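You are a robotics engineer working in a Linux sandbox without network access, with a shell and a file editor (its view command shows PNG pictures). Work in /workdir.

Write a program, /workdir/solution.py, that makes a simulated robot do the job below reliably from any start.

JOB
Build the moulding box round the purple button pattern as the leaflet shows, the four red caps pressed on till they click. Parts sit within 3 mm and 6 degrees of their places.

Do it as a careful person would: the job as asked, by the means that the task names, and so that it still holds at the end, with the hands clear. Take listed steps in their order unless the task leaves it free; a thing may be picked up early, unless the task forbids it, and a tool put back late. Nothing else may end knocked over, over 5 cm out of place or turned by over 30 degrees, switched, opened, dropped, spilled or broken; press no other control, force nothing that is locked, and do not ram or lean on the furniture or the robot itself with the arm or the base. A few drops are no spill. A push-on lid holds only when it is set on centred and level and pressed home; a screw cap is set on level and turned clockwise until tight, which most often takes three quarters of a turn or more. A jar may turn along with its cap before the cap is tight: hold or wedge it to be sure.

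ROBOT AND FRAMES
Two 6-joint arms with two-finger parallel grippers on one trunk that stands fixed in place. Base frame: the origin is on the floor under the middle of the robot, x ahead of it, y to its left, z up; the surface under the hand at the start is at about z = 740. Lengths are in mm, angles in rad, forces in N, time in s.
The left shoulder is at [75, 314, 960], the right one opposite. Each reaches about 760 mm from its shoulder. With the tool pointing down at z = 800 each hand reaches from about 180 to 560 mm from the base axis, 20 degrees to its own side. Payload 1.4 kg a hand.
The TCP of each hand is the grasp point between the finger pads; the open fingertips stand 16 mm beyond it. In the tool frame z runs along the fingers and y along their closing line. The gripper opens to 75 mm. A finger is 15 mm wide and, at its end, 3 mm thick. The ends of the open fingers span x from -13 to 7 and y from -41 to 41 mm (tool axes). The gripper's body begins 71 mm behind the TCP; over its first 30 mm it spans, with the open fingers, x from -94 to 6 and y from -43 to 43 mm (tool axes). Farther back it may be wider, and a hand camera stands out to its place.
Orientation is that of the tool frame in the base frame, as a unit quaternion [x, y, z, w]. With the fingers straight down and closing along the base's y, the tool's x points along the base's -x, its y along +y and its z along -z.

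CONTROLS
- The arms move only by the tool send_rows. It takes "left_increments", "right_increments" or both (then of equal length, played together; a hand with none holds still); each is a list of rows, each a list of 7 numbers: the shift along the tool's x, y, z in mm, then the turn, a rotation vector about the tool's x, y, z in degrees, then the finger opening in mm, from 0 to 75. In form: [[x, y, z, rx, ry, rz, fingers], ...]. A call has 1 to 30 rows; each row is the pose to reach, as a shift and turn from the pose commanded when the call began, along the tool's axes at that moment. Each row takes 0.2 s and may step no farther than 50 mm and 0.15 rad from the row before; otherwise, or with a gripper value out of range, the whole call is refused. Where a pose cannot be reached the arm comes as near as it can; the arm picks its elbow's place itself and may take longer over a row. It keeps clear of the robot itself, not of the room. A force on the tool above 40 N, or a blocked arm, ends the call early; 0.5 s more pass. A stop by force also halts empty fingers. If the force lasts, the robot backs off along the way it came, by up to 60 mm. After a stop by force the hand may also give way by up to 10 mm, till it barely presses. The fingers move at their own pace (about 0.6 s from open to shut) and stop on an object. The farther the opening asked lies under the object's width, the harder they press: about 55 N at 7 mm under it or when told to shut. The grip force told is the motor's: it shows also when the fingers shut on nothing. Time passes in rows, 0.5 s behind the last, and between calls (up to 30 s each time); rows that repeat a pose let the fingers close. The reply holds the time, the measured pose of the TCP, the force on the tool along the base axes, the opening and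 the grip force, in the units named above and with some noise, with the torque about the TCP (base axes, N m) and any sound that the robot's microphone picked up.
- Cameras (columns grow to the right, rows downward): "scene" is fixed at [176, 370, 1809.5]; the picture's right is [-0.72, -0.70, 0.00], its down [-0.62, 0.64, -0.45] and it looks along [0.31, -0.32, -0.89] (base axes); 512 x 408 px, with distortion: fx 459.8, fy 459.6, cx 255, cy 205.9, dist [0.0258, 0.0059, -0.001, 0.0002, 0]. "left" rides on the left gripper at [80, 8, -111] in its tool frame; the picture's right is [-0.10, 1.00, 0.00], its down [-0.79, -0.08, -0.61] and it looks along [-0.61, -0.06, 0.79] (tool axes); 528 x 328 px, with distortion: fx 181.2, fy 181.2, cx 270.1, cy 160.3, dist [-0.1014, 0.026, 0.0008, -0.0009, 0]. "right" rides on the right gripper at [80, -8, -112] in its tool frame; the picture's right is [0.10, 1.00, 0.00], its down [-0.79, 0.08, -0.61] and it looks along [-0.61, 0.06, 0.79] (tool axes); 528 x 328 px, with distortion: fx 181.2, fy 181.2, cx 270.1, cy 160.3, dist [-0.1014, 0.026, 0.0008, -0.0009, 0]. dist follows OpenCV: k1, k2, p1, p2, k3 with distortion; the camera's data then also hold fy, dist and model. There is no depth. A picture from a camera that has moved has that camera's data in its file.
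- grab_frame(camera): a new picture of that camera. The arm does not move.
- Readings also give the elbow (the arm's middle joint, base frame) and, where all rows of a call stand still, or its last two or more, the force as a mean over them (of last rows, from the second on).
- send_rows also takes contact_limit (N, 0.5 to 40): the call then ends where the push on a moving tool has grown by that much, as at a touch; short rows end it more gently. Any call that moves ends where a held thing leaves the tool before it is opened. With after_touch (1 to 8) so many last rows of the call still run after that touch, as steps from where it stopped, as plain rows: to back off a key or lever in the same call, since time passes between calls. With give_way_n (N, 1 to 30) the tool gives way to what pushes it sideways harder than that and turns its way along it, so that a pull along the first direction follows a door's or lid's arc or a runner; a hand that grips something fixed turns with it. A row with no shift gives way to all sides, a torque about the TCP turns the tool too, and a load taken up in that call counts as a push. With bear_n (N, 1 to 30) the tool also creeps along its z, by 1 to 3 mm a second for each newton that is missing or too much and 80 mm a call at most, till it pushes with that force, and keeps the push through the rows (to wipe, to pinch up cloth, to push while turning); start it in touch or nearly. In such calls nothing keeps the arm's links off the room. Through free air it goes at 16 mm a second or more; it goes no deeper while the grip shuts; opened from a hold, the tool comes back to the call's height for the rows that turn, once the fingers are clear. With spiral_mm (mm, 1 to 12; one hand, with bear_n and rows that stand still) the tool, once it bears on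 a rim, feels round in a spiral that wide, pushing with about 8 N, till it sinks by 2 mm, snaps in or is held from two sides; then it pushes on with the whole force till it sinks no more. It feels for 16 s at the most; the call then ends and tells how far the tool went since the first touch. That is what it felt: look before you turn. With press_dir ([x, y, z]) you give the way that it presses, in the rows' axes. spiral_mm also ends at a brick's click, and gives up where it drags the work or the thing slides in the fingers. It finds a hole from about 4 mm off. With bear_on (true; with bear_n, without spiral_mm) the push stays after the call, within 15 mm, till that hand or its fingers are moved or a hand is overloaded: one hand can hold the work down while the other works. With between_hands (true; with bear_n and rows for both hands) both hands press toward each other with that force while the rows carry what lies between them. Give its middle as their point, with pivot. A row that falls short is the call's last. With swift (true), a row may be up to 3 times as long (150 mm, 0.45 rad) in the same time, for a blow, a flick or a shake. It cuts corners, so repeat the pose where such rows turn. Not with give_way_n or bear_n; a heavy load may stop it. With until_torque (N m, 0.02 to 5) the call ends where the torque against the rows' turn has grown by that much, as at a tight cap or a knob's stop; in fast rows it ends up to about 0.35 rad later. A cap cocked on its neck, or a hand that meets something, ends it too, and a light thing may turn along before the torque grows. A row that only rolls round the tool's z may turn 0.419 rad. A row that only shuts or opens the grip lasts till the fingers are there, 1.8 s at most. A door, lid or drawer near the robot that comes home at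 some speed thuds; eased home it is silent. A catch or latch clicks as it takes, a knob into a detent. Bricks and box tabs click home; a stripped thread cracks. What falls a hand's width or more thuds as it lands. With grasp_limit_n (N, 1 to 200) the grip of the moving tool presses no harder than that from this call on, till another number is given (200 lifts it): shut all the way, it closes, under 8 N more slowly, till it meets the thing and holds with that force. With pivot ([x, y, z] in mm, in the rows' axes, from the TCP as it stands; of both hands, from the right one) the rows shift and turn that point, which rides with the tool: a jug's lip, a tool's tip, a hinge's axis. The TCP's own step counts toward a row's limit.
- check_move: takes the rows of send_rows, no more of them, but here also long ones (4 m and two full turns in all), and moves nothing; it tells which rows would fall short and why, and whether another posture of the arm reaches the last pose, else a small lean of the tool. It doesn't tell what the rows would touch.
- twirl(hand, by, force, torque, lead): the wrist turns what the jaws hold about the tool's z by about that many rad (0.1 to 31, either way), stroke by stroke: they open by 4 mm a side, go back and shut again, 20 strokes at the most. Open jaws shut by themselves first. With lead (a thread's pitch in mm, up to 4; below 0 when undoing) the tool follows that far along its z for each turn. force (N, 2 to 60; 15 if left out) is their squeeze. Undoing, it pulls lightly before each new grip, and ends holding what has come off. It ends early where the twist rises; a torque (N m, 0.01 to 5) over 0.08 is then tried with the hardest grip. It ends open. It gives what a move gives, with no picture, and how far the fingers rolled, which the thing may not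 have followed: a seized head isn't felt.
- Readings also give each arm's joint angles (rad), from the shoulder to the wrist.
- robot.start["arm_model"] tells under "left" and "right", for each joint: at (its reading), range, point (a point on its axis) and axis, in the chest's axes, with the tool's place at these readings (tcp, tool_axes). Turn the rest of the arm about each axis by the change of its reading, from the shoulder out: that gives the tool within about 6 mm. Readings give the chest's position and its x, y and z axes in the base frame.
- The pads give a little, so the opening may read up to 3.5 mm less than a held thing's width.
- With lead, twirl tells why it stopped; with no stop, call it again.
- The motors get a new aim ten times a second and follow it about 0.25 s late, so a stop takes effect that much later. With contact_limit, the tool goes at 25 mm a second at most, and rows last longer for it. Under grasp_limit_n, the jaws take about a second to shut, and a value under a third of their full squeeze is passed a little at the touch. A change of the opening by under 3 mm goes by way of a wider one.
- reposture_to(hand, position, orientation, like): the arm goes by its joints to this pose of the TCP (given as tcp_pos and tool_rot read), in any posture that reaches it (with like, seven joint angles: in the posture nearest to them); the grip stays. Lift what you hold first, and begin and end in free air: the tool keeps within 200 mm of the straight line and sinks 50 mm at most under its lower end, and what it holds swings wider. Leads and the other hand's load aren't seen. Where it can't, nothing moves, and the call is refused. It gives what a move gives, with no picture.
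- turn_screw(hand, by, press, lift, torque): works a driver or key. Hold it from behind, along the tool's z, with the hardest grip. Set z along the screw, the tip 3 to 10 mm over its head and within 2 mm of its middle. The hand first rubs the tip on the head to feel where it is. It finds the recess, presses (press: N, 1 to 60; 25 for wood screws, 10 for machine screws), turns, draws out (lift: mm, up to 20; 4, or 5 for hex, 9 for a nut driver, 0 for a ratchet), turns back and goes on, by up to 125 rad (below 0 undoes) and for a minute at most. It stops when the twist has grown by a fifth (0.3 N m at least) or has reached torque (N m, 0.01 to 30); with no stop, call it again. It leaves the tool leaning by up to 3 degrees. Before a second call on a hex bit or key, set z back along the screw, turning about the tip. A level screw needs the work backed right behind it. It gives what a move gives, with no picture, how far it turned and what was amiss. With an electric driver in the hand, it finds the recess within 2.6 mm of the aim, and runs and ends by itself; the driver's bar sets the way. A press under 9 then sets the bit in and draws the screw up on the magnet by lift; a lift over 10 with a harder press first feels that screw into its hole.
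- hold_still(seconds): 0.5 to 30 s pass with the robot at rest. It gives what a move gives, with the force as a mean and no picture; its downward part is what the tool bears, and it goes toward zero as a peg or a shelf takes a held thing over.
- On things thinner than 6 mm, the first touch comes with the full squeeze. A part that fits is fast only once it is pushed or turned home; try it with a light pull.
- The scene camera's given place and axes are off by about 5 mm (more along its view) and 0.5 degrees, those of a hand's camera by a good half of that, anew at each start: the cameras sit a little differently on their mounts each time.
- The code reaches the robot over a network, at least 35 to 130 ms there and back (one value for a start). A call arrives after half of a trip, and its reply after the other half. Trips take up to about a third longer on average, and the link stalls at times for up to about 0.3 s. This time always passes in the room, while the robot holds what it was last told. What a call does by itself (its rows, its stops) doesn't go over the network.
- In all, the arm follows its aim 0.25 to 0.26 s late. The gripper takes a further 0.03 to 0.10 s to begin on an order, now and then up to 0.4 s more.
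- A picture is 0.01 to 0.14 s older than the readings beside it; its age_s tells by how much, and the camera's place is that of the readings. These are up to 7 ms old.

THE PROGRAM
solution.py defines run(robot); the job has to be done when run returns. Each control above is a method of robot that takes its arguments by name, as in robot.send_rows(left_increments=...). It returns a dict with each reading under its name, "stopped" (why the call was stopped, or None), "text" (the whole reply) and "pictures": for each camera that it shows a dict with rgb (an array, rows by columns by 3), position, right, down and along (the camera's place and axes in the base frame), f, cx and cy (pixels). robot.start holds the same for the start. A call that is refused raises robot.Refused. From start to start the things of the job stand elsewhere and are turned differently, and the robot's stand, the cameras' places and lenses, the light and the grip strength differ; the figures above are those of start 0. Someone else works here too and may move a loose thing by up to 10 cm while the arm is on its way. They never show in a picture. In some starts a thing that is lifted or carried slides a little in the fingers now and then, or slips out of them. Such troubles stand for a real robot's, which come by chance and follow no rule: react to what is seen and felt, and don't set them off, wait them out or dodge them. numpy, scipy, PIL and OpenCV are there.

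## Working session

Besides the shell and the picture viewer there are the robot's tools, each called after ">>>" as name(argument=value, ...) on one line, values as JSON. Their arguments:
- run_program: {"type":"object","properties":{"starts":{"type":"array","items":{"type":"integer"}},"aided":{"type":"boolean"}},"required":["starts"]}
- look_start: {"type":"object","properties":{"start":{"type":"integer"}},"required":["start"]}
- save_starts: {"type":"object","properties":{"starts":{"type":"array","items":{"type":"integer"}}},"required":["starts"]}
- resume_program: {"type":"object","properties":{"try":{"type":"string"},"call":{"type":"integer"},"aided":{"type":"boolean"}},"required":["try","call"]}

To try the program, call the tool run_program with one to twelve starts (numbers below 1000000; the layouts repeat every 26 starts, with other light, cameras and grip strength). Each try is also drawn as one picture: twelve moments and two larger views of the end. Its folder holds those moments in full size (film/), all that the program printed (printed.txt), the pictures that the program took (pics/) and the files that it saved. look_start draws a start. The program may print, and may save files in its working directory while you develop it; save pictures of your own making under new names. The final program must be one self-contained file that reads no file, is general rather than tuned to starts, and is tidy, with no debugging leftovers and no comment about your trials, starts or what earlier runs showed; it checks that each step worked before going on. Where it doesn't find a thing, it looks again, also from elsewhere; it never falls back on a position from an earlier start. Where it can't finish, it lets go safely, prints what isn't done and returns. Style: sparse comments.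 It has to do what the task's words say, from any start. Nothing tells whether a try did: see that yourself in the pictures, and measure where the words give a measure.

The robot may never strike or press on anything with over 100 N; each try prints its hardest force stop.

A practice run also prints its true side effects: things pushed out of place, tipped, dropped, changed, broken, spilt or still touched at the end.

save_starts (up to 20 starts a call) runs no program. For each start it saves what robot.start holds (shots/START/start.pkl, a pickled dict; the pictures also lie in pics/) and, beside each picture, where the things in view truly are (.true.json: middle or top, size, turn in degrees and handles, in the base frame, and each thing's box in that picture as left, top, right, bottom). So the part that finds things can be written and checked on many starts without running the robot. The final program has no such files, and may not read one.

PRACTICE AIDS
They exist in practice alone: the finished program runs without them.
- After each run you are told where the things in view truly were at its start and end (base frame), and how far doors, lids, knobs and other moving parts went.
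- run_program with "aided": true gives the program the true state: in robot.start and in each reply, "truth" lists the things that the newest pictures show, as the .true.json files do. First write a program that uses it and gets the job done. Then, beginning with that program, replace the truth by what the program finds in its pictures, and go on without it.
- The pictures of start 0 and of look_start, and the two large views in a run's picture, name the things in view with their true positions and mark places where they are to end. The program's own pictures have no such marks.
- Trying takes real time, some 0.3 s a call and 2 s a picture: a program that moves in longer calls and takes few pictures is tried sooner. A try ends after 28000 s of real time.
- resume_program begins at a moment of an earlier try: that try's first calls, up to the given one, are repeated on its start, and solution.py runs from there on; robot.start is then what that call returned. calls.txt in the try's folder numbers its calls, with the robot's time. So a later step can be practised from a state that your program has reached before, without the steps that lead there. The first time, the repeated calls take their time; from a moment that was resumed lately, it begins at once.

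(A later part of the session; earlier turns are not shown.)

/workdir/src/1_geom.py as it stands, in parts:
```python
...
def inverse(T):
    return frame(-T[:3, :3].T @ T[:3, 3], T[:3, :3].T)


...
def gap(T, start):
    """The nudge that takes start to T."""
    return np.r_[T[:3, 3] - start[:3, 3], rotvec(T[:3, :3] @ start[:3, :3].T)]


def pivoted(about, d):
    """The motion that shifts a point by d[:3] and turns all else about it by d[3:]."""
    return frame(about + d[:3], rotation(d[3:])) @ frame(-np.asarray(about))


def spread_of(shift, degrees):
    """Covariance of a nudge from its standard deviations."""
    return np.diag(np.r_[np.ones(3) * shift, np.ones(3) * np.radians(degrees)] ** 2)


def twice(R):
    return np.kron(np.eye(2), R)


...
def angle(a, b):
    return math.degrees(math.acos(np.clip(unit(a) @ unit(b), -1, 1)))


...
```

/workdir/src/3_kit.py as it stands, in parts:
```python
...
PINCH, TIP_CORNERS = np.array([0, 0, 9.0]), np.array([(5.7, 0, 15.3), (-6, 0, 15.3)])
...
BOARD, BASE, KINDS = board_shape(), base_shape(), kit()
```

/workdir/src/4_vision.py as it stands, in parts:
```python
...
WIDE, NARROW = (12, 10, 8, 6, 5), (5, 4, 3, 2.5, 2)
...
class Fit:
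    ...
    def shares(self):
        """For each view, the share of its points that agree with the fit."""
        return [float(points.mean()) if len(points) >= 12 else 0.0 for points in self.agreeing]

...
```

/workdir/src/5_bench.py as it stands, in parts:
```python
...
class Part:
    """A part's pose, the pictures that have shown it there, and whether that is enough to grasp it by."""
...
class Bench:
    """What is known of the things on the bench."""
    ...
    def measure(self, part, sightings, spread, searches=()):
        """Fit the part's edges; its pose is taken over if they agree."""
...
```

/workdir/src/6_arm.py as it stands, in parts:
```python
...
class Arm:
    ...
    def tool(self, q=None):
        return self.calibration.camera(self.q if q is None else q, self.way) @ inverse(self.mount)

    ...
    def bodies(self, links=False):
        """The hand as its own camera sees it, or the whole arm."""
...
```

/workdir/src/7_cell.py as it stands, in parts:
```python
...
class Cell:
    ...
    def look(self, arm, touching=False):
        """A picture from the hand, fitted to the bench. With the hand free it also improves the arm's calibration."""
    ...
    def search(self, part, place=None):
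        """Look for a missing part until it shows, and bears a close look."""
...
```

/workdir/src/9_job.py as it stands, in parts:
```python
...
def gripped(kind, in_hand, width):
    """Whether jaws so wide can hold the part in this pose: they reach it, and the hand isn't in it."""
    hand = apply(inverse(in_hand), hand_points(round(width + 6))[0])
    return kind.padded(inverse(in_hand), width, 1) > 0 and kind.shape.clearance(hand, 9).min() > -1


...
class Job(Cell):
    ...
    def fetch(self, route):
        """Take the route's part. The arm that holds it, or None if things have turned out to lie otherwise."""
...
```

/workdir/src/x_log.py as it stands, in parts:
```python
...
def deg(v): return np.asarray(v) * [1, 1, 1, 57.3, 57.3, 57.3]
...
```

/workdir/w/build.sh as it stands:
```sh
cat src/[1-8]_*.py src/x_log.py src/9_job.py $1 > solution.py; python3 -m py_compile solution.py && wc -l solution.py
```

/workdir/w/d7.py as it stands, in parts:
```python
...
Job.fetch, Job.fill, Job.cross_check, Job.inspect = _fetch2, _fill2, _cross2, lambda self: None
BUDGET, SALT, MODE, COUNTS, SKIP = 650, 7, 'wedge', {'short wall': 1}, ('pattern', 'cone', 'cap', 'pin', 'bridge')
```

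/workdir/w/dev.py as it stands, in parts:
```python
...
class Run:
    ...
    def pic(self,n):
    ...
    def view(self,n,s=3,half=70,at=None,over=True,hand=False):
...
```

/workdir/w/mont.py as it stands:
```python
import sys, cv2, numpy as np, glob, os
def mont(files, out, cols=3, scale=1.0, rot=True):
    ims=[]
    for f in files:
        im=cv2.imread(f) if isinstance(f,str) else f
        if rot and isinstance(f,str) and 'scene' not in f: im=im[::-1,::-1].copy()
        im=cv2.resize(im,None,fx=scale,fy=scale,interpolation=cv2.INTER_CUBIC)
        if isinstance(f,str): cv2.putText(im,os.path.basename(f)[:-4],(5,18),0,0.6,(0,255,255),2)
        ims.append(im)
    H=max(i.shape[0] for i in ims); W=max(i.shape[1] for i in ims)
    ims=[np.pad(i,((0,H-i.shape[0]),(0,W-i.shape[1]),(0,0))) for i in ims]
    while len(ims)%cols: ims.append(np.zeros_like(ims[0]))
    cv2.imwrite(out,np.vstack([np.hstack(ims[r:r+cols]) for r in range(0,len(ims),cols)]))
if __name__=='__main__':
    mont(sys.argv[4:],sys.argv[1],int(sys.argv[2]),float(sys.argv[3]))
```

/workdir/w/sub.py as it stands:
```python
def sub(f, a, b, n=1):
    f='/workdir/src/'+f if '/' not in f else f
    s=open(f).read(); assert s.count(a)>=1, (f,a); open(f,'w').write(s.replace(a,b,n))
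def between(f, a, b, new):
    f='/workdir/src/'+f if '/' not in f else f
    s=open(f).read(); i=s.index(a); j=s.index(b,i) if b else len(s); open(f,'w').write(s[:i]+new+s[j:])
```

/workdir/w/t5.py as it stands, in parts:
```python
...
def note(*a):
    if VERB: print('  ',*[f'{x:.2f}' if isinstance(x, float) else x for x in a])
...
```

>>> run_program(starts=[286,290,298,304], aided=true)

```text
start 286: the program ran to its end; ended at 349 s after 255 calls; force stops 0; side effects: none; picture: runs/046_start286/film.png
truly, at the start (base frame, mm): purple button pattern middle [369.0, 282.0, 758.0], turned 179.0 degrees; green locating cone middle [517.0, 275.0, 759.0], turned -149.0 degrees; notched mould wall middle [545.0, 275.0, 773.0], turned -90.0 degrees; short mould wall middle [425.0, 275.0, 773.0], turned -90.0 degrees; green locating cone middle [322.0, 135.0, 759.0], turned -106.0 degrees; notched mould wall middle [605.0, 275.0, 773.0], turned -90.0 degrees; short mould wall middle [485.0, 275.0, 773.0], turned -90.0 degrees; grey sprue bridge middle [370.0, -242.0, 759.0], turned -23.0 degrees; yellow sprue pin middle [521.0, -179.0, 784.0], turned -17.0 degrees; red post cap middle [569.0, -320.0, 756.0], turned -137.0 degrees; red post cap middle [323.0, 30.0, 756.0], turned -59.0 degrees; red post cap middle [605.0, -122.0, 756.0], turned -31.0 degrees; red post cap middle [351.0, -27.0, 756.0], turned -139.0 degrees
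truly, at the end (base frame, mm): purple button pattern middle [369.0, 282.0, 758.0], turned 179.0 degrees; green locating cone middle [517.0, 275.0, 759.0], turned -149.0 degrees; notched mould wall middle [567.0, 30.0, 793.0], turned -90.0 degrees; short mould wall middle [515.0, -38.0, 793.0], turned 0.0 degrees; green locating cone middle [322.0, 135.0, 759.0], turned -106.0 degrees; notched mould wall middle [463.0, 30.0, 793.0], turned -90.0 degrees; short mould wall middle [515.0, 98.0, 793.0], turned -180.0 degrees; grey sprue bridge middle [370.0, -242.0, 759.0], turned -23.0 degrees; yellow sprue pin middle [521.0, -179.0, 784.0], turned -17.0 degrees; red post cap middle [569.0, -320.0, 756.0], turned -137.0 degrees; red post cap middle [323.0, 30.0, 756.0], turned -59.0 degrees; red post cap middle [605.0, -122.0, 756.0], turned -31.0 degrees; red post cap middle [351.0, -27.0, 756.0], turned -139.0 degrees
Not done: pattern, cone, cone, cap, cap, cap, cap, bridge, pin
cpu 35 calls 255

start 290: the program ran to its end; ended at 558 s after 413 calls; force stops 0; side effects: none; picture: runs/046_start290/film.png
truly, at the start (base frame, mm): purple button pattern middle [415.0, -20.0, 758.0], turned -90.0 degrees; green locating cone middle [691.0, 267.0, 759.0], turned -113.0 degrees; notched mould wall middle [595.0, 225.0, 773.0], turned -90.0 degrees; short mould wall middle [475.0, 225.0, 773.0], turned -90.0 degrees; green locating cone middle [423.0, -285.0, 759.0], turned -65.0 degrees; notched mould wall middle [655.0, 225.0, 773.0], turned -90.0 degrees; short mould wall middle [535.0, 225.0, 773.0], turned -90.0 degrees; grey sprue bridge middle [570.0, -308.0, 759.0], turned 111.0 degrees; yellow sprue pin middle [349.0, -53.0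, 775.0], turned 152.0 degrees; red post cap middle [706.0, -289.0, 756.0], turned 170.0 degrees; red post cap middle [677.0, -369.0, 756.0], turned -56.0 degrees; red post cap middle [404.0, -198.0, 756.0], turned 138.0 degrees; red post cap middle [427.0, -143.0, 756.0], turned 140.0 degrees; slotted mould base middle [565.0, -20.0, 786.0], turned -90.0 degrees; mould work board middle [630.0, -20.0, 757.0], turned -90.0 degrees
truly, at the end (base frame, mm): purple button pattern middle [415.0, -20.0, 758.0], turned -90.0 degrees; green locating cone middle [691.0, 267.0, 759.0], turned -113.0 degrees; notched mould wall middle [618.0, -21.0, 793.0], turned -90.0 degrees; short mould wall middle [566.0, -88.0, 793.0], turned 0.0 degrees; green locating cone middle [423.0, -285.0, 759.0], turned -65.0 degrees; notched mould wall middle [513.0, -20.0, 793.0], turned -90.0 degrees; short mould wall middle [566.0, 48.0, 793.0], turned 0.0 degrees; grey sprue bridge middle [570.0, -308.0, 759.0], turned 111.0 degrees; yellow sprue pin middle [349.0, -53.0, 775.0], turned 152.0 degrees; red post cap middle [706.0, -289.0, 756.0], turned 170.0 degrees; red post cap middle [677.0, -369.0, 756.0], turned -56.0 degrees; red post cap middle [404.0, -198.0, 756.0], turned 138.0 degrees; red post cap middle [427.0, -143.0, 756.0], turned 140.0 degrees
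Not done: pattern, cone, cone, cap, cap, cap, cap, bridge, pin
cpu 60 calls 413

start 298: the program ran to its end; ended at 506 s after 398 calls; force stops 0; side effects: none; picture: runs/046_start298/film.png
truly, at the start (base frame, mm): purple button pattern middle [407.0, 87.0, 758.0], turned 61.0 degrees; green locating cone middle [453.0, -59.0, 759.0], turned -56.0 degrees; notched mould wall middle [595.0, 325.0, 773.0], turned -90.0 degrees; short mould wall middle [475.0, 325.0, 773.0], turned -90.0 degrees; green locating cone middle [480.0, -187.0, 759.0], turned -169.0 degrees; notched mould wall middle [655.0, 325.0, 773.0], turned -90.0 degrees; short mould wall middle [535.0, 325.0, 773.0], turned -90.0 degrees; grey sprue bridge middle [696.0, -244.0, 757.0], turned 7.0 degrees; yellow sprue pin middle [374.0, -144.0, 757.0], turned -75.0 degrees; red post cap middle [376.0, -59.0, 756.0], turned -70.0 degrees; red post cap middle [582.0, -324.0, 747.0], turned -51.0 degrees; red post cap middle [663.0, -74.0, 756.0], turned -104.0 degrees; red post cap middle [556.0, -226.0, 756.0], turned 72.0 degrees; slotted mould base middle [565.0, 80.0, 786.0], turned -90.0 degrees; mould work board middle [630.0, 80.0, 757.0], turned -90.0 degrees
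truly, at the end (base frame, mm): purple button pattern middle [407.0, 87.0, 758.0], turned 61.0 degrees; green locating cone middle [453.0, -59.0, 759.0], turned -56.0 degrees; notched mould wall middle [617.0, 79.0, 793.0], turned -90.0 degrees; short mould wall middle [566.0, 12.0, 793.0], turned 0.0 degrees; green locating cone middle [480.0, -187.0, 759.0], turned -169.0 degrees; notched mould wall middle [514.0, 79.0, 793.0], turned -90.0 degrees; short mould wall middle [565.0, 148.0, 793.0], turned -180.0 degrees; grey sprue bridge middle [696.0, -244.0, 757.0], turned 7.0 degrees; yellow sprue pin middle [374.0, -144.0, 757.0], turned -75.0 degrees; red post cap middle [376.0, -59.0, 756.0], turned -70.0 degrees; red post cap middle [582.0, -324.0, 747.0], turned -51.0 degrees; red post cap middle [663.0, -74.0, 756.0], turned -104.0 degrees; red post cap middle [556.0, -226.0, 756.0], turned 71.0 degrees
Not done: pattern, cone, cone, cap, cap, cap, cap, bridge, pin
cpu 48 calls 398

start 304: the program ran to its end; ended at 430 s after 301 calls; force stops 0; side effects: none; picture: runs/046_start304/film.png
truly, at the start (base frame, mm): purple button pattern middle [452.0, 155.0, 758.0], turned 17.0 degrees; green locating cone middle [512.0, 245.0, 759.0], turned -9.0 degrees; notched mould wall middle [645.0, 175.0, 773.0], turned -90.0 degrees; short mould wall middle [525.0, 175.0, 773.0], turned -90.0 degrees; green locating cone middle [504.0, -63.0, 759.0], turned -115.0 degrees; notched mould wall middle [705.0, 175.0, 773.0], turned -90.0 degrees; short mould wall middle [585.0, 175.0, 773.0], turned -90.0 degrees; grey sprue bridge middle [703.0, -461.0, 755.0], turned 21.0 degrees; yellow sprue pin middle [492.0, -310.0, 784.0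], turned 57.0 degrees; red post cap middle [551.0, -378.0, 756.0], turned 5.0 degrees; red post cap middle [537.0, -212.0, 756.0], turned -167.0 degrees; red post cap middle [702.0, -318.0, 756.0], turned -40.0 degrees; red post cap middle [409.0, -245.0, 753.0], turned 8.0 degrees; slotted mould base middle [615.0, -70.0, 786.0], turned -90.0 degrees; mould work board middle [680.0, -70.0, 757.0], turned -90.0 degrees
truly, at the end (base frame, mm): purple button pattern middle [452.0, 155.0, 758.0], turned 17.0 degrees; green locating cone middle [512.0, 245.0, 759.0], turned -9.0 degrees; notched mould wall middle [667.0, -70.0, 793.0], turned -90.0 degrees; short mould wall middle [615.0, -138.0, 793.0], turned 180.0 degrees; green locating cone middle [504.0, -63.0, 759.0], turned -115.0 degrees; notched mould wall middle [564.0, -69.0, 793.0], turned -90.0 degrees; short mould wall middle [616.0, -1.0, 793.0], turned 0.0 degrees; grey sprue bridge middle [703.0, -461.0, 755.0], turned 21.0 degrees; yellow sprue pin middle [492.0, -310.0, 784.0], turned 57.0 degrees; red post cap middle [551.0, -378.0, 756.0], turned 5.0 degrees; red post cap middle [537.0, -212.0, 756.0], turned -167.0 degrees; red post cap middle [702.0, -318.0, 756.0], turned -40.0 degrees; red post cap middle [409.0, -245.0, 753.0], turned 8.0 degrees
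Not done: pattern, cone, cone, cap, cap, cap, cap, bridge, pin
cpu 37 calls 301
```

```bash
cd /workdir; cat > w/x.sh <<'EOF'
for f in runs/$1_start*; do echo "== $f"; grep -E "=====|TOSS|CROSS|FETCH|DELIVER|PECK|SLID|CHECK|UNSEATED|DROPPED|NO ROUTE|HANDOVER|SHOVE|STUDY|TEXT|unfitted" $f/trace.txt | grep -v -E "===== (cap|bridge|pin|cone|pattern)|FETCH notched" | awk '{ if ($3=="PECK") {n++; z=$NF; if (z=="]") z=$(NF-1); zs=zs" "z; next} if (n) {print "    pecks", n, zs; n=0; zs=""} print }' | cut -c1-150 | head -${2:-60}; done
EOF
sh w/x.sh 046
```

```text
== runs/046_start286
[35 55s] ===== notched wall
[48 77s] DELIVER True [52.  0. 36.] tilt 0.00 lean 30.43 depth 32.00
    pecks 1  -6.63]
[75 104s] CHECK notched wall 0.94 0.95 198 [ 0.7  -0.34  1.22] [ 0.55 -0.43 -0.34  0.35  1.12  0.33] [2.01 1.85 1.89]
[75 104s] ===== notched wall
[88 122s] DELIVER True [-52.   0.  20.] tilt 0.00 lean 12.53 depth 48.00
    pecks 1  -9.14]
[107 144s] CHECK notched wall 1.00 0.99 201 [ 0.14 -0.3   0.71] [-0.14  0.   -0.3  -0.52  0.48  0.05] [2.11 1.98 1.97]
[110 150s] CHECK notched wall 0.98 0.99 379 [0.46 0.39 0.38] [-0.08 -0.46  0.39  0.03  0.38  0.  ] [2.1  1.98 1.97]
[110 150s] ===== short wall
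[110 150s] FETCH short wall left 0.60 [-89.97 244.94  24.01] lean 35.99 opening 24.00 rise 27.07
[124 170s] TOSS fake short wall 5.28 1.05
[132 185s] CROSS True 0.78 51 [-0.48 -0.17 -0.67] [0.69 0.93] 181 [ 2.33 -0.92  4.28  1.04 -1.53 -0.07]
[132 185s] CROSS error 1.72 [-0.22 -0.92 -0.61  1.04 -0.48 -0.06]
[132 185s] TOSS fake short wall 1.41 3.70
[132 185s] DELIVER True [  0. -68.  28.] tilt 0.00 lean 39.44 depth 40.00
    pecks 3  -2.73] -2.27] 3.13]
[197 258s] CHECK short wall 0.99 0.90 70 [ 0.92 -0.77  2.2 ] [-0.09 -0.92 -0.77 -2.2   0.   -0.  ] [2.01 1.87 1.63]
[200 263s] CHECK short wall 0.91 0.95 140 [0.48 0.16 0.83] [-0.41 -0.26  0.16 -0.5   0.53 -0.39] [1.98 1.87 0.69]
[200 263s] ===== short wall
[200 263s] FETCH short wall left 0.00 [-29.96 245.05  23.77] lean 17.96 opening 24.00 rise 33.33
[213 283s] TOSS fake short wall 4.97 -8.14
[221 299s] CROSS True 0.74 50 [-0.44 -0.38 -0.81] [0.72 0.95] 159 [ 5.87 -0.06  2.47 -0.03  7.58  0.25]
[221 299s] CROSS error 1.59 [-0.45 -0.06 -0.97 -0.01 -0.56  0.25]
[221 299s] TOSS fake short wall 1.82 3.70
[221 299s] DELIVER True [ 0. 68. 20.] tilt 0.00 lean 21.99 depth 48.00
    pecks 1  -1.35]
[250 336s] CHECK short wall 0.99 1.00 78 [ 0.55 -1.    0.96] [-0.09 -0.55 -1.   -0.91 -0.14  0.27] [2.11 2.   1.86]
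[253 341s] CHECK short wall 1.00 0.96 149 [ 0.49 -0.32  0.63] [ 0.19 -0.45 -0.32 -0.55  0.31  0.06] [2.08 1.96 1.99]
== runs/046_start290
[37 58s] ===== notched wall
[52 83s] DELIVER True [52.  0. 36.] tilt 0.00 lean 47.58 depth 32.00
[60 97s] CROSS error 1.31 [ 0.46  0.07 -0.59 -0.64  0.99  0.22]
[60 97s] DELIVER False [ 30. 245.   0.] tilt 0.00 lean 48.57 depth 11.80
    pecks 1  -2.95]
[109 150s] DELIVER True [52.   0.  36.1] tilt 2.00 lean 53.75 depth 34.06
[114 159s]   unfitted 0.36 372
[118 163s]   unfitted 0.48 366
    pecks 1  -6.41]
[131 177s] CHECK notched wall 1.00 0.98 254 [ 0.51 -0.08  0.36] [ 0.44 -0.25 -0.08  0.19  0.02  0.31] [2.1  1.98 1.96]
[131 177s] ===== notched wall
[162 216s] STUDY notched wall [ 91.78 244.82  22.72]
[191 253s] DELIVER True [-52.   0.  36.] tilt 0.00 lean 38.15 depth 32.00
    pecks 1  -3.32]
[218 285s] CHECK notched wall 1.00 0.95 231 [ 0.31 -0.32  0.6 ] [ 0.31  0.04 -0.32  0.22  0.42  0.36] [2.07 1.95 1.94]
[218 285s] ===== short wall
[218 285s] FETCH short wall left 0.85 [-89.88 244.84  24.04] lean 47.99 opening 24.00 rise 27.04
[231 305s] TOSS fake short wall 6.70 -5.14
[239 320s] CROSS True 0.81 47 [-0.51 -0.9  -1.63] [0.84 0.99] 136 [ 8.94 -0.69  0.36  0.84  4.79  0.48]
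[239 320s] CROSS error 3.33 [-0.24 -0.69 -2.65  0.86 -0.34  0.44]
[239 320s] TOSS fake short wall 1.42 3.63
[239 320s] DELIVER True [  0. -68.  36.] tilt 0.00 lean 51.56 depth 32.00
    pecks 1  -0.26]
[268 358s] CHECK short wall 0.89 0.89 47 [ 1.96 25.35  1.74] [ 0.07 -0.54  2.72 -0.12 -1.88 -0.32] [1.24 1.34 1.78]
[272 367s] CHECK short wall 0.96 0.94 141 [ 0.97 25.35  3.16] [ 1.05 -0.56  2.72  0.01 -3.31 -0.35] [0.68 0.35 1.9 ]
[272 367s] UNSEATED
[272 367s] FETCH short wall left 0.00 [ -0.97 -68.07  69.05] lean 51.12 opening 24.00 rise 36.54
[286 390s] DELIVER False [-90. 245.   0.] tilt 0.00 lean 46.59 depth 11.80
    pecks 1  -8.65]
[307 415s] FETCH short wall left 0.85 [-90.16 241.38  23.64] lean 47.97 opening 24.00 rise 27.16
[319 428s] DELIVER True [  0. -68.  36.] tilt 0.00 lean 47.34 depth 32.00
    pecks 1  -2.98]
[355 471s] CHECK short wall 1.00 1.00 38 [0.05 0.06 0.11] [ 0.02  0.05  0.06  0.11 -0.01  0.02] [2.12 2.   1.71]
[358 477s] CHECK short wall 0.97 0.97 102 [0.46 0.25 0.35] [ 0.46  0.02  0.25 -0.12  0.33  0.  ] [2.06 1.94 1.95]
[358 477s] ===== short wall
[358 477s] FETCH short wall left 0.35 [-29.66 244.88  23.83] lean 30.04 opening 24.00 rise 26.87
[371 493s] TOSS fake short wall 6.80 -2.13
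[378 507s] CROSS True 0.81 47 [-0.38 -0.87 -1.54] [0.8 1. ] 165 [ 4.8  -0.46  2.39  0.62  1.82  0.68]
[378 507s] CROSS error 3.33 [ 0.03 -0.46 -2.8   0.64 -0.3   0.67]
[378 507s] TOSS fake short wall 0.14 -3.74
[378 507s] DELIVER True [ 0. 68. 20.] tilt 0.00 lean 25.86 depth 48.00
    pecks 1  -3.66]
[408 546s] CHECK short wall 0.99 0.82 78 [ 0.36 -0.59  0.67] [-0.09 -0.35 -0.59 -0.35 -0.54  0.18] [1.92 1.88 1.8 ]
[411 550s] CHECK short wall 0.97 0.97 133 [0.15 0.11 0.41] [-0.02 -0.15  0.11  0.14 -0.31  0.23] [2.06 1.93 1.92]
== runs/046_start298
[35 55s] ===== notched wall
[49 79s] DELIVER True [52.  0. 36.] tilt 0.00 lean 35.28 depth 32.00
    pecks 1  -5.27]
[73 104s] CHECK notched wall 0.99 0.99 214 [0.79 0.19 0.64] [ 0.14 -0.77  0.19  0.09  0.64  0.01] [2.1  1.98 1.98]
[73 104s] ===== notched wall
[90 122s] DELIVER True [-52.   0.  36.] tilt 0.00 lean 29.92 depth 32.00
    pecks 1  -9.78]
[111 145s] CHECK notched wall 1.00 0.97 212 [ 0.95 -0.41  0.59] [ 0.95 -0.01 -0.41  0.3   0.4   0.3 ] [2.09 1.97 1.98]
[111 145s] ===== short wall
[111 145s] FETCH short wall left 0.00 [-89.76 245.07  23.97] lean 36.01 opening 24.00 rise 34.07
[125 166s] TOSS fake short wall 7.30 -2.50
[133 180s] CROSS True 0.87 46 [-0.67 -0.12 -0.56] [0.81 0.93] 153 [ 5.15 -0.17  3.74  0.36  1.66 -0.18]
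[133 180s] CROSS error 2.30 [-0.46 -0.17 -1.3   0.35 -0.84 -0.19]
[133 180s] TOSS fake short wall 0.58 -4.12
[133 180s] DELIVER True [ -0. -68.  28.] tilt 0.00 lean 32.16 depth 40.00
    pecks 1  -2.21]
[161 218s] CHECK short wall 1.00 0.92 63 [ 0.16 -0.25  0.61] [-0.04 -0.15 -0.25 -0.47 -0.38 -0.07] [2.04 1.94 1.68]
[164 223s] CHECK short wall 0.99 0.95 141 [0.19 0.36 0.51] [ 0.17 -0.08  0.36 -0.33  0.35 -0.15] [2.05 1.95 1.92]
[164 223s] ===== short wall
[164 223s] FETCH short wall left 0.00 [-29.66 244.91  23.76] lean 23.97 opening 24.00 rise 33.61
[178 245s] TOSS fake short wall 4.88 7.03
[186 261s] CROSS True 0.84 45 [-0.4  -0.38 -0.84] [0.85 0.93] 162 [-2.05  0.4   5.07 -0.26 -8.19  0.41]
[186 261s] CROSS error 2.74 [-0.13  0.4  -1.45 -0.29 -1.17  0.39]
[186 261s] TOSS fake short wall 1.39 4.28
[186 261s] DELIVER True [ 0. 68. 28.] tilt 0.00 lean 28.63 depth 40.00
    pecks 7  3.32] 3.48] 2.78] 2.35] 2.76] -1.09] 3.68]
[306 390s] CROSS True 0.91 45 [-0.61 -0.16 -0.69] [0.81 0.92] 161 [-3.06  0.06  1.33 -0.31 -5.83  0.  ]
[306 390s] CROSS error 3.11 [-0.54  0.17 -1.02 -0.37 -1.78  0.93]
[306 390s] DELIVER False [-90. 245.   0.] tilt 0.00 lean 22.56 depth 11.80
    pecks 1  -0.37]
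[343 435s] FETCH short wall left 1.10 [-90.19 248.16  23.67] lean 11.98 opening 24.00 rise 25.88
[355 446s] DELIVER True [ 0. 68. 36.] tilt 0.00 lean 12.11 depth 32.00
[370 465s] SLID [ 2.91  0.03 -8.87 -0.6  11.63 -0.28]
    pecks 1  -2.56]
[393 495s] CHECK short wall 1.00 0.89 54 [ 0.53 -0.04  0.81] [-0.03 -0.53 -0.04 -0.76 -0.26  0.05] [2.01 1.89 1.64]
[396 500s] CHECK short wall 0.92 0.93 125 [ 0.42 -0.2   0.26] [ 0.2  -0.37 -0.2  -0.22  0.11 -0.1 ] [1.97 1.86 1.8 ]
== runs/046_start304
[35 56s] ===== notched wall
[48 81s] DELIVER False [ 30. 170.   0.] tilt 0.00 lean 40.47 depth 11.80
    pecks 1  -5.47]
[98 142s] DELIVER True [52.   0.  36.1] tilt 2.00 lean 53.21 depth 34.06
    pecks 1  -6.19]
[120 166s] CHECK notched wall 1.00 0.97 179 [ 0.42 -0.37  0.41] [ 0.42 -0.05 -0.37 -0.13  0.32 -0.21] [2.09 1.96 1.97]
[120 166s] ===== notched wall
[140 196s] DELIVER True [-52.  -0.  36.] tilt 0.00 lean 49.10 depth 32.00
    pecks 1  -5.22]
[176 237s] CHECK notched wall 0.94 0.96 210 [ 0.55 -0.34  0.39] [ 0.52 -0.18 -0.34 -0.24 -0.01 -0.3 ] [2.02 1.89 1.88]
[176 237s] ===== short wall
[176 237s] FETCH short wall right 0.35 [-89.8  244.96  23.73] lean 48.62 opening 24.00 rise 29.23
[197 274s] TOSS fake short wall 4.15 -3.24
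[204 287s] CROSS True 0.84 44 [-0.97 -0.01 -0.82] [0.87 0.99] 165 [ 3.23 -0.52  1.26  0.44  2.35 -1.15]
[204 287s] CROSS error 2.04 [-1.47 -0.52  0.36  0.41 -0.89 -1.16]
[204 287s] TOSS fake short wall 1.27 -3.93
[204 287s] DELIVER True [  0. -68.  36.] tilt 0.00 lean 44.99 depth 32.00
    pecks 1  -4.25]
[233 325s] CHECK short wall 1.00 0.98 55 [ 0.2  -0.75  0.55] [-0.01  0.2  -0.75  0.37  0.38  0.14] [2.1  1.98 1.1 ]
[236 330s] CHECK short wall 0.97 0.77 126 [ 0.27 -0.21  0.51] [-0.12  0.24 -0.21  0.44 -0.22  0.12] [1.86 1.76 0.39]
[236 330s] ===== short wall
[236 330s] FETCH short wall left 0.85 [-29.64 244.95  23.64] lean 48.57 opening 24.00 rise 29.13
[252 356s] TOSS fake short wall 6.23 -0.90
[259 370s] CROSS True 0.94 47 [-0.53 -0.15 -0.54] [0.67 0.99] 141 [ 5.11  0.21  3.   -0.13  0.87  0.44]
[259 370s] CROSS error 0.95 [-0.21  0.21 -0.83 -0.13 -0.03  0.44]
[259 370s] TOSS fake short wall 1.31 -4.02
[259 370s] DELIVER True [ 0. 68. 36.] tilt 0.00 lean 44.23 depth 32.00
    pecks 1  -1.51]
[296 417s] CHECK short wall 0.90 0.90 40 [0.36 0.08 0.92] [ 0.01 -0.36  0.08 -0.79  0.28 -0.37] [1.68 1.8  1.17]
[299 422s] CHECK short wall 0.92 0.92 92 [ 0.12 -0.23  0.48] [ 0.1  -0.07 -0.23  0.14 -0.05 -0.46] [1.97 1.84 1.06]
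```

```bash
cd /workdir; export OMP_NUM_THREADS=1; awk -F'[][ ]' '$2>=52 && $2<=60' runs/046_start290/trace.txt | cut -c1-170; awk -F'[][ ]' '$2>=109 && $2<=120' runs/046_start290/trace.txt | cut -c1-170;  awk -F'[][ ]' '$2>=131 && $2<=176' runs/046_start290/trace.txt | grep -v -E "settle|kick|look" | cut -c1-170; cat > w/gs4.py <<'EOF'
exec(open('/workdir/w/dev.py').read())
kind=KINDS['short wall']; rng=np.random.default_rng(0)
for name in sorted(glob.glob('/workdir/runs/046*')):
    R=Run(name.split('/')[-1]); tr=open(name+'/trace.txt').read().splitlines(); num=lambda l:int(l[1:].split()[0])
    if '298' in name:
        for n in sorted(R.kept):
            if 353<n<385: print(n,[(t['centre'],t['yaw'],t.get('tilt')) for t in R.log[n][2]['truth'] if 'short' in t['name']], round(angle(R.kept[n]['tool'][:3,2],-Z)))
    for i,l in enumerate(tr):
        if 'CROSS True' not in l: continue
        n=num(l); n0=[num(x) for x in tr[:i] if 'TOSS fake' in x]; n0=n0[-1] if len(n0)%2 else n0[-2]
        true=R.kept[n0]['held'][1]; own,side=R.pic(n-1),R.pic(n)
        bench=Bench(); bench.parts=[Part(KINDS[a],T) for a,T,s in own.k['parts'] if T is not None]
        still=bench.bodies()+side.robot+own.robot[:1]; RR=twice(own.tool[:3,:3]); out=[]
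        for views,sp in (((own,side),spread_of((7,0.3,7),(0.8,8,0.8))),((side,),spread_of((7,0.02,7),(0.02,8,0.02)))):
          for k in range(2):
            wall=Part(kind,own.tool@pivoted(PINCH,np.r_[rng.uniform(-15,15),0,rng.uniform(-10,0),0,rng.uniform(-.2,.2),0])@true)
            fit=bench.measure(wall,[(p,still) for p in views],RR@sp@RR.T,(WIDE,NARROW))
            out.append(np.r_[fit.shares[-1],deg(gap(inverse(own.tool)@wall.pose,true))[[0,2,4]]])
        print(name[-3:],n,*out)
        if '290' in name: cv2.imwrite('/workdir/w/a.png',np.hstack([R.view(n-1,s=2,half=0,over=False)[:,250:800],R.view(n,s=2,half=0,over=False)]))
EOF
python3 w/gs4.py
```

```text
[52 83s] look left q 0.84 536 [-0.56  0.44 -0.44  0.03  0.12  0.09] sd [0.11 0.17 0.17 0.03 0.06 0.03]
[52 83s] gauge 0.91 0.82 369 [ 0.44  0.24 -0.73  0.01 -1.72 -0.35]
[52 83s]   wide 0.91 0.86 371 [-0.47  0.2  -0.76  0.09 -2.96 -0.22]
[52 83s] DELIVER True [52.  0. 36.] tilt 0.00 lean 47.58 depth 32.00
[55 89s] look left q 0.81 396 [-0.62  0.13 -0.5  -0.04 -0.06  0.06] sd [0.27 0.31 0.28 0.06 0.11 0.08]
[55 89s] gauge 0.87 0.77 369 [ 0.09 -0.   -0.34  0.35 -1.21 -0.02]
[55 89s]   wide 0.88 0.86 370 [-0.68 -0.05 -0.33  0.45 -2.19  0.15]
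[57 91s] look left q 0.83 398 [ 0.56 -0.48 -0.15  0.02 -0.06 -0.  ] sd [0.24 0.28 0.25 0.06 0.09 0.08]
[57 91s] gauge 0.93 0.83 366 [ 0.35 -0.2  -0.29  0.63 -0.72 -0.08]
[57 91s]   wide 0.93 0.87 366 [ 0.05 -0.19 -0.3   0.62 -1.17 -0.03]
[57 91s] ALIGN [ 3.52 -5.79  7.   -1.31 -1.8  -0.29]
[57 91s] settle [ 3.52 -5.79  7.   -1.3  -1.79 -0.29]
[58 94s] settle [ 3.66 -5.76  7.78 -1.27 -1.72 -0.31]
[59 95s] settle [ 3.53 -6.25  8.49 -1.36 -1.68 -0.4 ]
[60 97s] settle [ 3.58 -5.65  8.11 -1.18 -1.72 -0.45]
[60 97s] CROSS error 1.31 [ 0.46  0.07 -0.59 -0.64  0.99  0.22]
[60 97s] DELIVER False [ 30. 245.   0.] tilt 0.00 lean 48.57 depth 11.80
[109 150s] look left q 0.78 437 [-0.04  0.23  0.95  0.06 -0.07 -0.  ] sd [0.29 0.18 0.14 0.03 0.05 0.05]
[109 150s] gauge 0.98 0.78 259 [-0.48 -0.19  0.34 -0.66  0.48 -0.17]
[109 150s]   wide 0.98 0.78 260 [-0.45 -0.15  0.37 -0.68  0.77 -0.25]
[109 150s] DELIVER True [52.   0.  36.1] tilt 2.00 lean 53.75 depth 34.06
[112 158s] look left q 0.84 329 [ 0.54 -0.8   2.31 -0.17 -0.23 -0.04] sd [0.23 0.32 0.26 0.06 0.1  0.09]
[112 158s] gauge 0.88 0.79 400 [-0.66 -0.22  0.36 -0.47  0.08 -0.23]
[112 158s]   wide 0.88 0.78 402 [-0.94 -0.19  0.38 -0.48 -0.17 -0.35]
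[114 159s]   unfitted 0.36 372
[114 159s] look left q 0.90 643 [-0.29  0.07 -2.88  0.21  0.47  0.09] sd [0.13 0.15 0.18 0.02 0.07 0.03]
[114 159s] gauge 0.94 0.78 401 [-0.84 -0.27  0.36 -0.31 -0.09 -0.34]
[114 159s]   wide 0.93 0.79 403 [-1.2  -0.24  0.37 -0.33 -0.45 -0.46]
[114 159s] ALIGN [ 1.15 -2.72  5.52 -0.44 -0.26  0.11]
[114 159s] settle [ 1.15 -2.72  5.52 -0.43 -0.26  0.1 ]
[115 161s] kick [  0.     0.   -16.72   4.47  -4.12   7.87] [ -0.64   1.86 -23.59   9.36 -10.69   8.5 ]
[115 161s] settle [ 0.42  1.07  0.63  0.35 -0.44  0.25]
[116 162s] kick [ 0.    0.    0.   -0.82  6.1  -0.21] [-0.22 -1.64  5.93 -3.17  4.42  1.3 ]
[116 162s] settle [ 0.26  0.39  0.84  0.32 -0.31  0.04]
[117 163s] kick [ 0.    0.    0.   -0.89  2.04 -1.37] [-0.19  0.77 -2.31  1.45  0.09 -1.55]
[117 163s] settle [ 0.25  0.19  0.73  0.24 -0.34  0.08]
[118 163s]   unfitted 0.48 366
[118 163s] look left q 0.89 629 [ 0.73  0.41  2.06 -0.02 -0.17  0.08] sd [0.14 0.15 0.19 0.02 0.07 0.03]
[118 163s] gauge 0.92 0.84 403 [-0.69 -0.18  0.36 -0.37  0.   -0.32]
[118 163s]   wide 0.92 0.84 403 [-0.93 -0.16  0.38 -0.39 -0.23 -0.4 ]
[118 163s] ALIGN [ 0.42  0.77  2.77  0.42 -0.41  0.09]
[118 163s] settle [ 0.42  0.77  2.77  0.42 -0.4   0.09]
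[119 165s] kick [ 0.    0.    0.   -1.23  3.83 -2.23] [ 0.09 -0.66  2.53 -0.91  2.77 -1.42]
[119 165s] settle [ 0.38  0.11  2.83  0.28 -0.35  0.02]
[120 166s] kick [ 0.    0.    0.   -1.84  1.35 -1.13] [ 0.28  0.96 -1.89 -0.73  0.68 -1.6 ]
[120 166s] settle [ 0.03  0.18  2.62  0.24 -0.29  0.04]
[131 177s] CHECK notched wall 1.00 0.98 254 [ 0.51 -0.08  0.36] [ 0.44 -0.25 -0.08  0.19  0.02  0.31] [2.1  1.98 1.96]
[131 177s] ===== notched wall
[131 177s] FETCH notched wall left 1.55 [ 89.97 244.96  22.48] lean 30.96 opening 64.50 rise 20
[134 183s] locate notched wall 2 0.98 [-0.01 -0.29  0.25 -0.16  0.83 -0.12] [ 90.29 244.73  22.73] 0.13
[142 191s] locate notched wall 2 0.50 [-0.14 -0.06  0.22  0.06  0.3   0.2 ] [ 90.27 244.64  22.95] 0.18
[142 191s] locate notched wall 0 0.98 [-0.39  0.18  0.22  0.25  4.44  0.15] [ 91.68 244.81  22.89] 4.31
[149 202s] locate notched wall 1 0.98 [-0.2  -0.03 -0.09 -0.03  0.81 -0.07] [ 91.8  244.79  22.77] 5.12
[156 210s] locate notched wall 2 0.98 [-0.05  0.02 -0.05 -0.03  0.08 -0.01] [ 91.78 244.82  22.72] 5.20
[159 213s] shut 1.86 0.10 46.50
[162 216s] STUDY notched wall [ 91.78 244.82  22.72]
[168 226s]   identify notched wall 3 0.26 [0.21 0.56] [104.73 245.4   16.39] 90.75
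[168 226s]   identify notched wall 3 0.32 [0.3  0.62] [104.04 242.62  14.95] 93.95
[168 226s]   identify notched wall 3 0.70 [0.95 0.93] [ 91.73 244.89  23.97] 175.02
[168 226s]   identify notched wall 3 -0.06 [0.48 0.53] [ 92.24 244.95  33.03] 5.12
[168 226s]   identify notched wall 3 0.76 [0.98 0.98] [ 91.52 244.94  22.8 ] 3.80
[168 226s] FETCH notched wall left 1.55 [ 91.52 244.94  22.8 ] lean 38.21 opening 64.50 rise 20
[172 233s] locate notched wall 2 0.99 [-0.17  0.15  0.07  0.06  0.45  0.03] [ 91.53 245.06  22.86] 4.25
286 132 [ 0.94  0.22 -0.36 -0.14] [ 0.98  0.26 -0.35 -0.06] [ 0.98  0.54  0.05 -0.36] [ 0.99  0.53  0.07 -0.43]
286 221 [ 0.93 -0.08 -0.27 -0.82] [ 0.94 -0.11 -0.22 -0.84] [ 0.93  0.03 -0.   -0.79] [ 0.93  0.06 -0.01 -0.71]
290 239 [ 0.97  0.78 -0.91  0.34] [ 0.97  0.78 -0.92  0.35] [ 0.96  1.01 -0.64  0.22] [ 0.96  1.   -0.65  0.21]
290 378 [ 1.    0.68 -0.94 -0.14] [ 0.99  0.64 -0.95 -0.21] [ 0.99  0.95 -0.78  0.22] [ 0.99  0.97 -0.78  0.24]
355 [([566.0, 12.0, 793.0], 0.0, 0), ([474.0, 324.0, 791.0], -90.0, 10)] 12
359 [([566.0, 12.0, 793.0], 0.0, 0), ([562.0, 151.0, 848.0], -179.0, 10)] 12
361 [([566.0, 12.0, 793.0], 0.0, 0), ([562.0, 149.0, 840.0], -179.0, 10)] 12
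370 [([566.0, 12.0, 793.0], 0.0, 0), ([562.0, 148.0, 840.0], -179.0, 10)] 12
375 [([566.0, 12.0, 793.0], 0.0, 0), ([565.0, 150.0, 850.0], -180.0, 3)] 20
379 [([566.0, 12.0, 793.0], 0.0, 0), ([563.0, 150.0, 849.0], -179.0, 1)] 22
298 133 [ 0.91  0.24 -1.28 -0.08] [ 0.87  0.07 -1.28 -0.38] [ 0.96  0.42 -1.12 -0.36] [ 0.96  0.42 -1.08 -0.45]
298 186 [ 0.88  0.19 -0.83 -1.  ] [ 0.91  0.05 -0.81 -1.29] [ 0.92  0.33 -0.64 -1.24] [ 0.92  0.49 -0.73 -0.85]
298 306 [ 0.91 -0.06 -0.82 -1.46] [ 0.92 -0.03 -0.85 -1.39] [ 0.91  0.34 -0.59 -1.21] [ 0.94  0.28 -0.55 -1.3 ]
304 204 [ 0.96 -0.39  0.86 -0.28] [ 0.96 -0.36  0.85 -0.26] [ 0.94 -0.44  0.73 -0.5 ] [ 0.96 -0.36  0.68 -0.32]
304 259 [ 0.99  0.51 -0.51  0.49] [ 0.99  0.49 -0.51  0.44] [ 1.    0.52 -0.53  0.46] [ 1.    0.56 -0.55  0.56]
```

View /workdir/w/a.png

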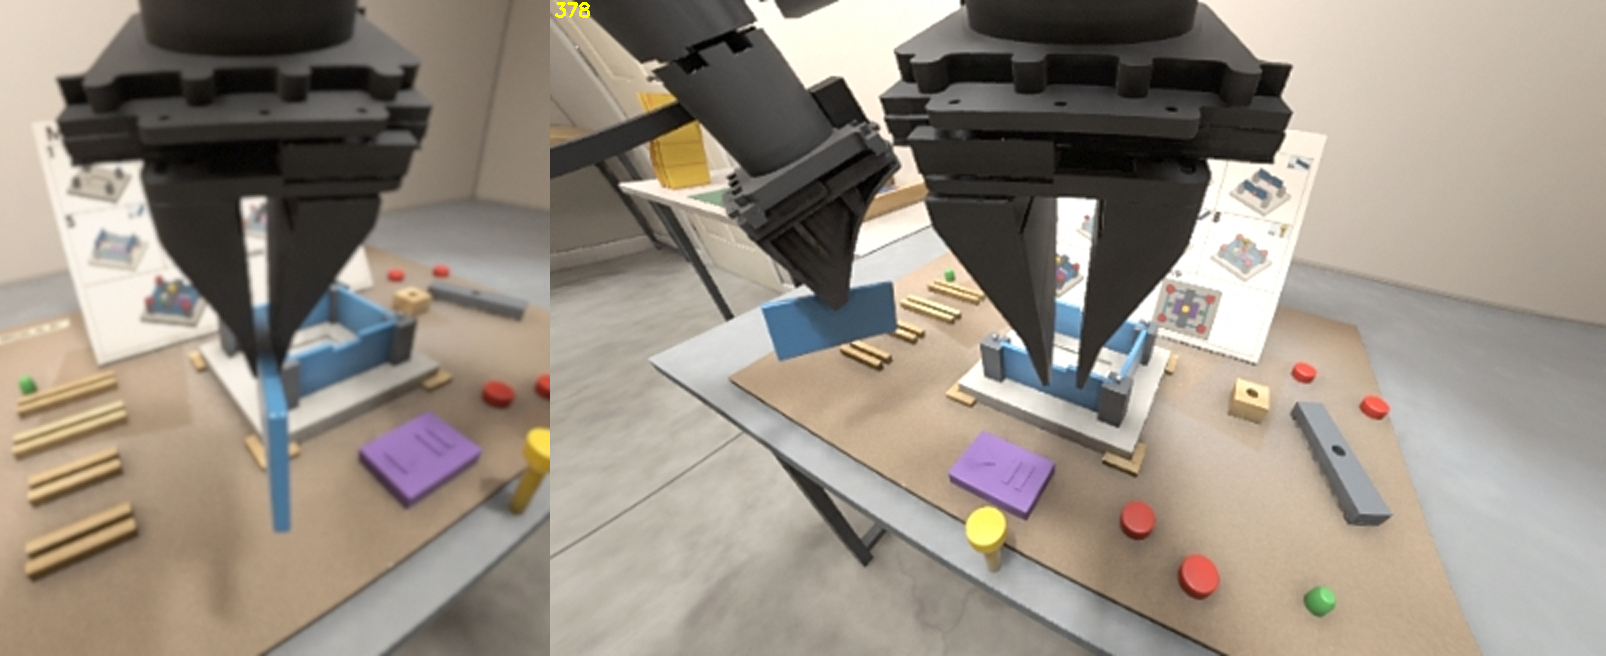

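```bash
cd /workdir; export OMP_NUM_THREADS=1; python3 - <<'EOF'
exec(open('/workdir/w/sub.py').read())
between('9_job.py','''        own, side = self.look(arm), self.look(other)
''','''    def fetch(self, route):''','''        own, side = self.look(arm), self.look(other)
        wall.pose, R = own.tool @ arm.in_hand, twice(own.tool[:3, :3])
        sightings = [(picture, self.bench.bodies() + own.robot[:1] + side.robot) for picture in (own, side)]
        fit = self.bench.measure(wall, sightings, R @ spread_of((7, 0.3, 7), (0.8, 8, 0.8)) @ R.T, (WIDE, NARROW))
        in_hand = inverse(own.tool) @ wall.pose
        note('CROSS', side.fitted, np.array(fit.shares), fit.count, deg(gap(in_hand, arm.in_hand)))  #dbg
        if own.fitted and side.fitted and fit.shares[1] > 0.7 and gripped(wall.kind, in_hand, arm.held_width):
            arm.in_hand = arm.anchor = in_hand

''')
exec(open('/workdir/w/dev.py').read())
R=Run('046_start290')
for n in range(53,62):
    name,kw,r=R.log[n]
    if 'left_joint angles' in r: print(n,name,np.array(r['left_joint angles'])*1000,r['left_tcp_pos'],r['left_contact_force'], np.array(kw.get('left_increments',[[0]])[-2:]).ravel())
    else: print(n,[(t['centre'],t['yaw'],t.get('tilt')) for t in r['truth'] if 'notched' in t['name']])
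EOF
python3 - <<'EOF'
import glob,re
for f in sorted(glob.glob('/workdir/runs/0[34]*/trace.txt')):
    t=open(f).read()
    if 'TOSS' in t: continue
    ev=[l for l in t.splitlines() if re.search('DELIVER|PECK|SLID|=====|DROPPED',l)]
    for a,b in zip(ev,ev[1:]):
        if 'DELIVER True' in a and 'DELIVER' in b: print(f.split('/')[-2],a[:70],'|',b[:30])
EOF
```

```text
53 send_rows [ 552.  915.    0. 1004.  426. 1953.  368.] [611.8, 15.9, 901.1] [0.4, 0.7, 3.7] [ -27.14 -250.61   10.37   -1.09    4.05   -1.73    0.    -27.14 -250.61   10.37   -1.09    4.05   -1.73    0.  ]
54 reposture_to [ 552.  915.    0. 1004.  426. 1953.  368.] [611.8, 15.8, 901.0] [0.3, -0.1, 3.6] [0]
55 [([616.0, -18.0, 860.0], -89.0, 1), ([655.0, 225.0, 773.0], -90.0, 0)]
56 send_rows [ 550.  916.    0. 1070.  363. 1957.  360.] [609.5, 19.4, 882.9] [6.9, -5.4, 9.5] [11.22  3.96  9.84  0.76 -0.15  1.45  0.   11.22  3.96  9.84  0.76 -0.15  1.45  0.  ]
57 [([613.0, -15.0, 841.0], -89.0, 2), ([655.0, 225.0, 773.0], -90.0, 0)]
58 send_rows [ 552.  913.    0. 1075.  360. 1958.  360.] [609.3, 18.8, 884.0] [0.3, -1.1, 0.2] [-23.64  -9.56 -13.32   1.2   -2.71  -1.5    0.   -20.29  -3.67 -12.5    0.5   -1.67  -1.3    0.  ]
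59 send_rows [ 550.  911.    0. 1075.  360. 1957.  361.] [609.6, 19.3, 884.4] [1.4, -1.2, -0.4] [-27.11  -7.68 -15.76   2.77  -2.9   -2.69   0.    -4.28  -0.96  -2.73   0.72  -0.29  -0.6    0.  ]
60 send_rows [ 550.  911.    0. 1075.  360. 1955.  365.] [610.0, 19.6, 884.7] [2.3, -1.4, -1.5] [-23.71  -6.97 -13.29   2.23  -2.62  -2.22   0.    -0.9    0.13  -0.43   0.16  -0.01  -0.15   0.  ]
61 send_rows [  73.  588.    0. 1869. -216. 1600.   14.] [588.0, 265.8, 844.1] [0.0, -0.5, 3.5] [ 67.13 255.18   5.3   -0.91   0.53   2.47   0.    67.13 255.18   5.3   -0.91   0.53   2.47   0.  ]
039_start194 [456 599s] DELIVER True [ 0.   -0.   57.41] tilt 5.00 lean 45.62 depth | [460 610s] DELIVER True [ 0.  
041_start263 [146 213s] DELIVER True [52.  0. 36.] tilt 0.00 lean 47.37 depth 32.00 | [154 226s] DELIVER False [ 30.
```

```bash
cd /workdir; sed -i "s/= 650, 7, 'wedge'/= 900, 7, 'slide'/" w/d7.py; sh w/build.sh w/d7.py
```

```text
2640 solution.py
```

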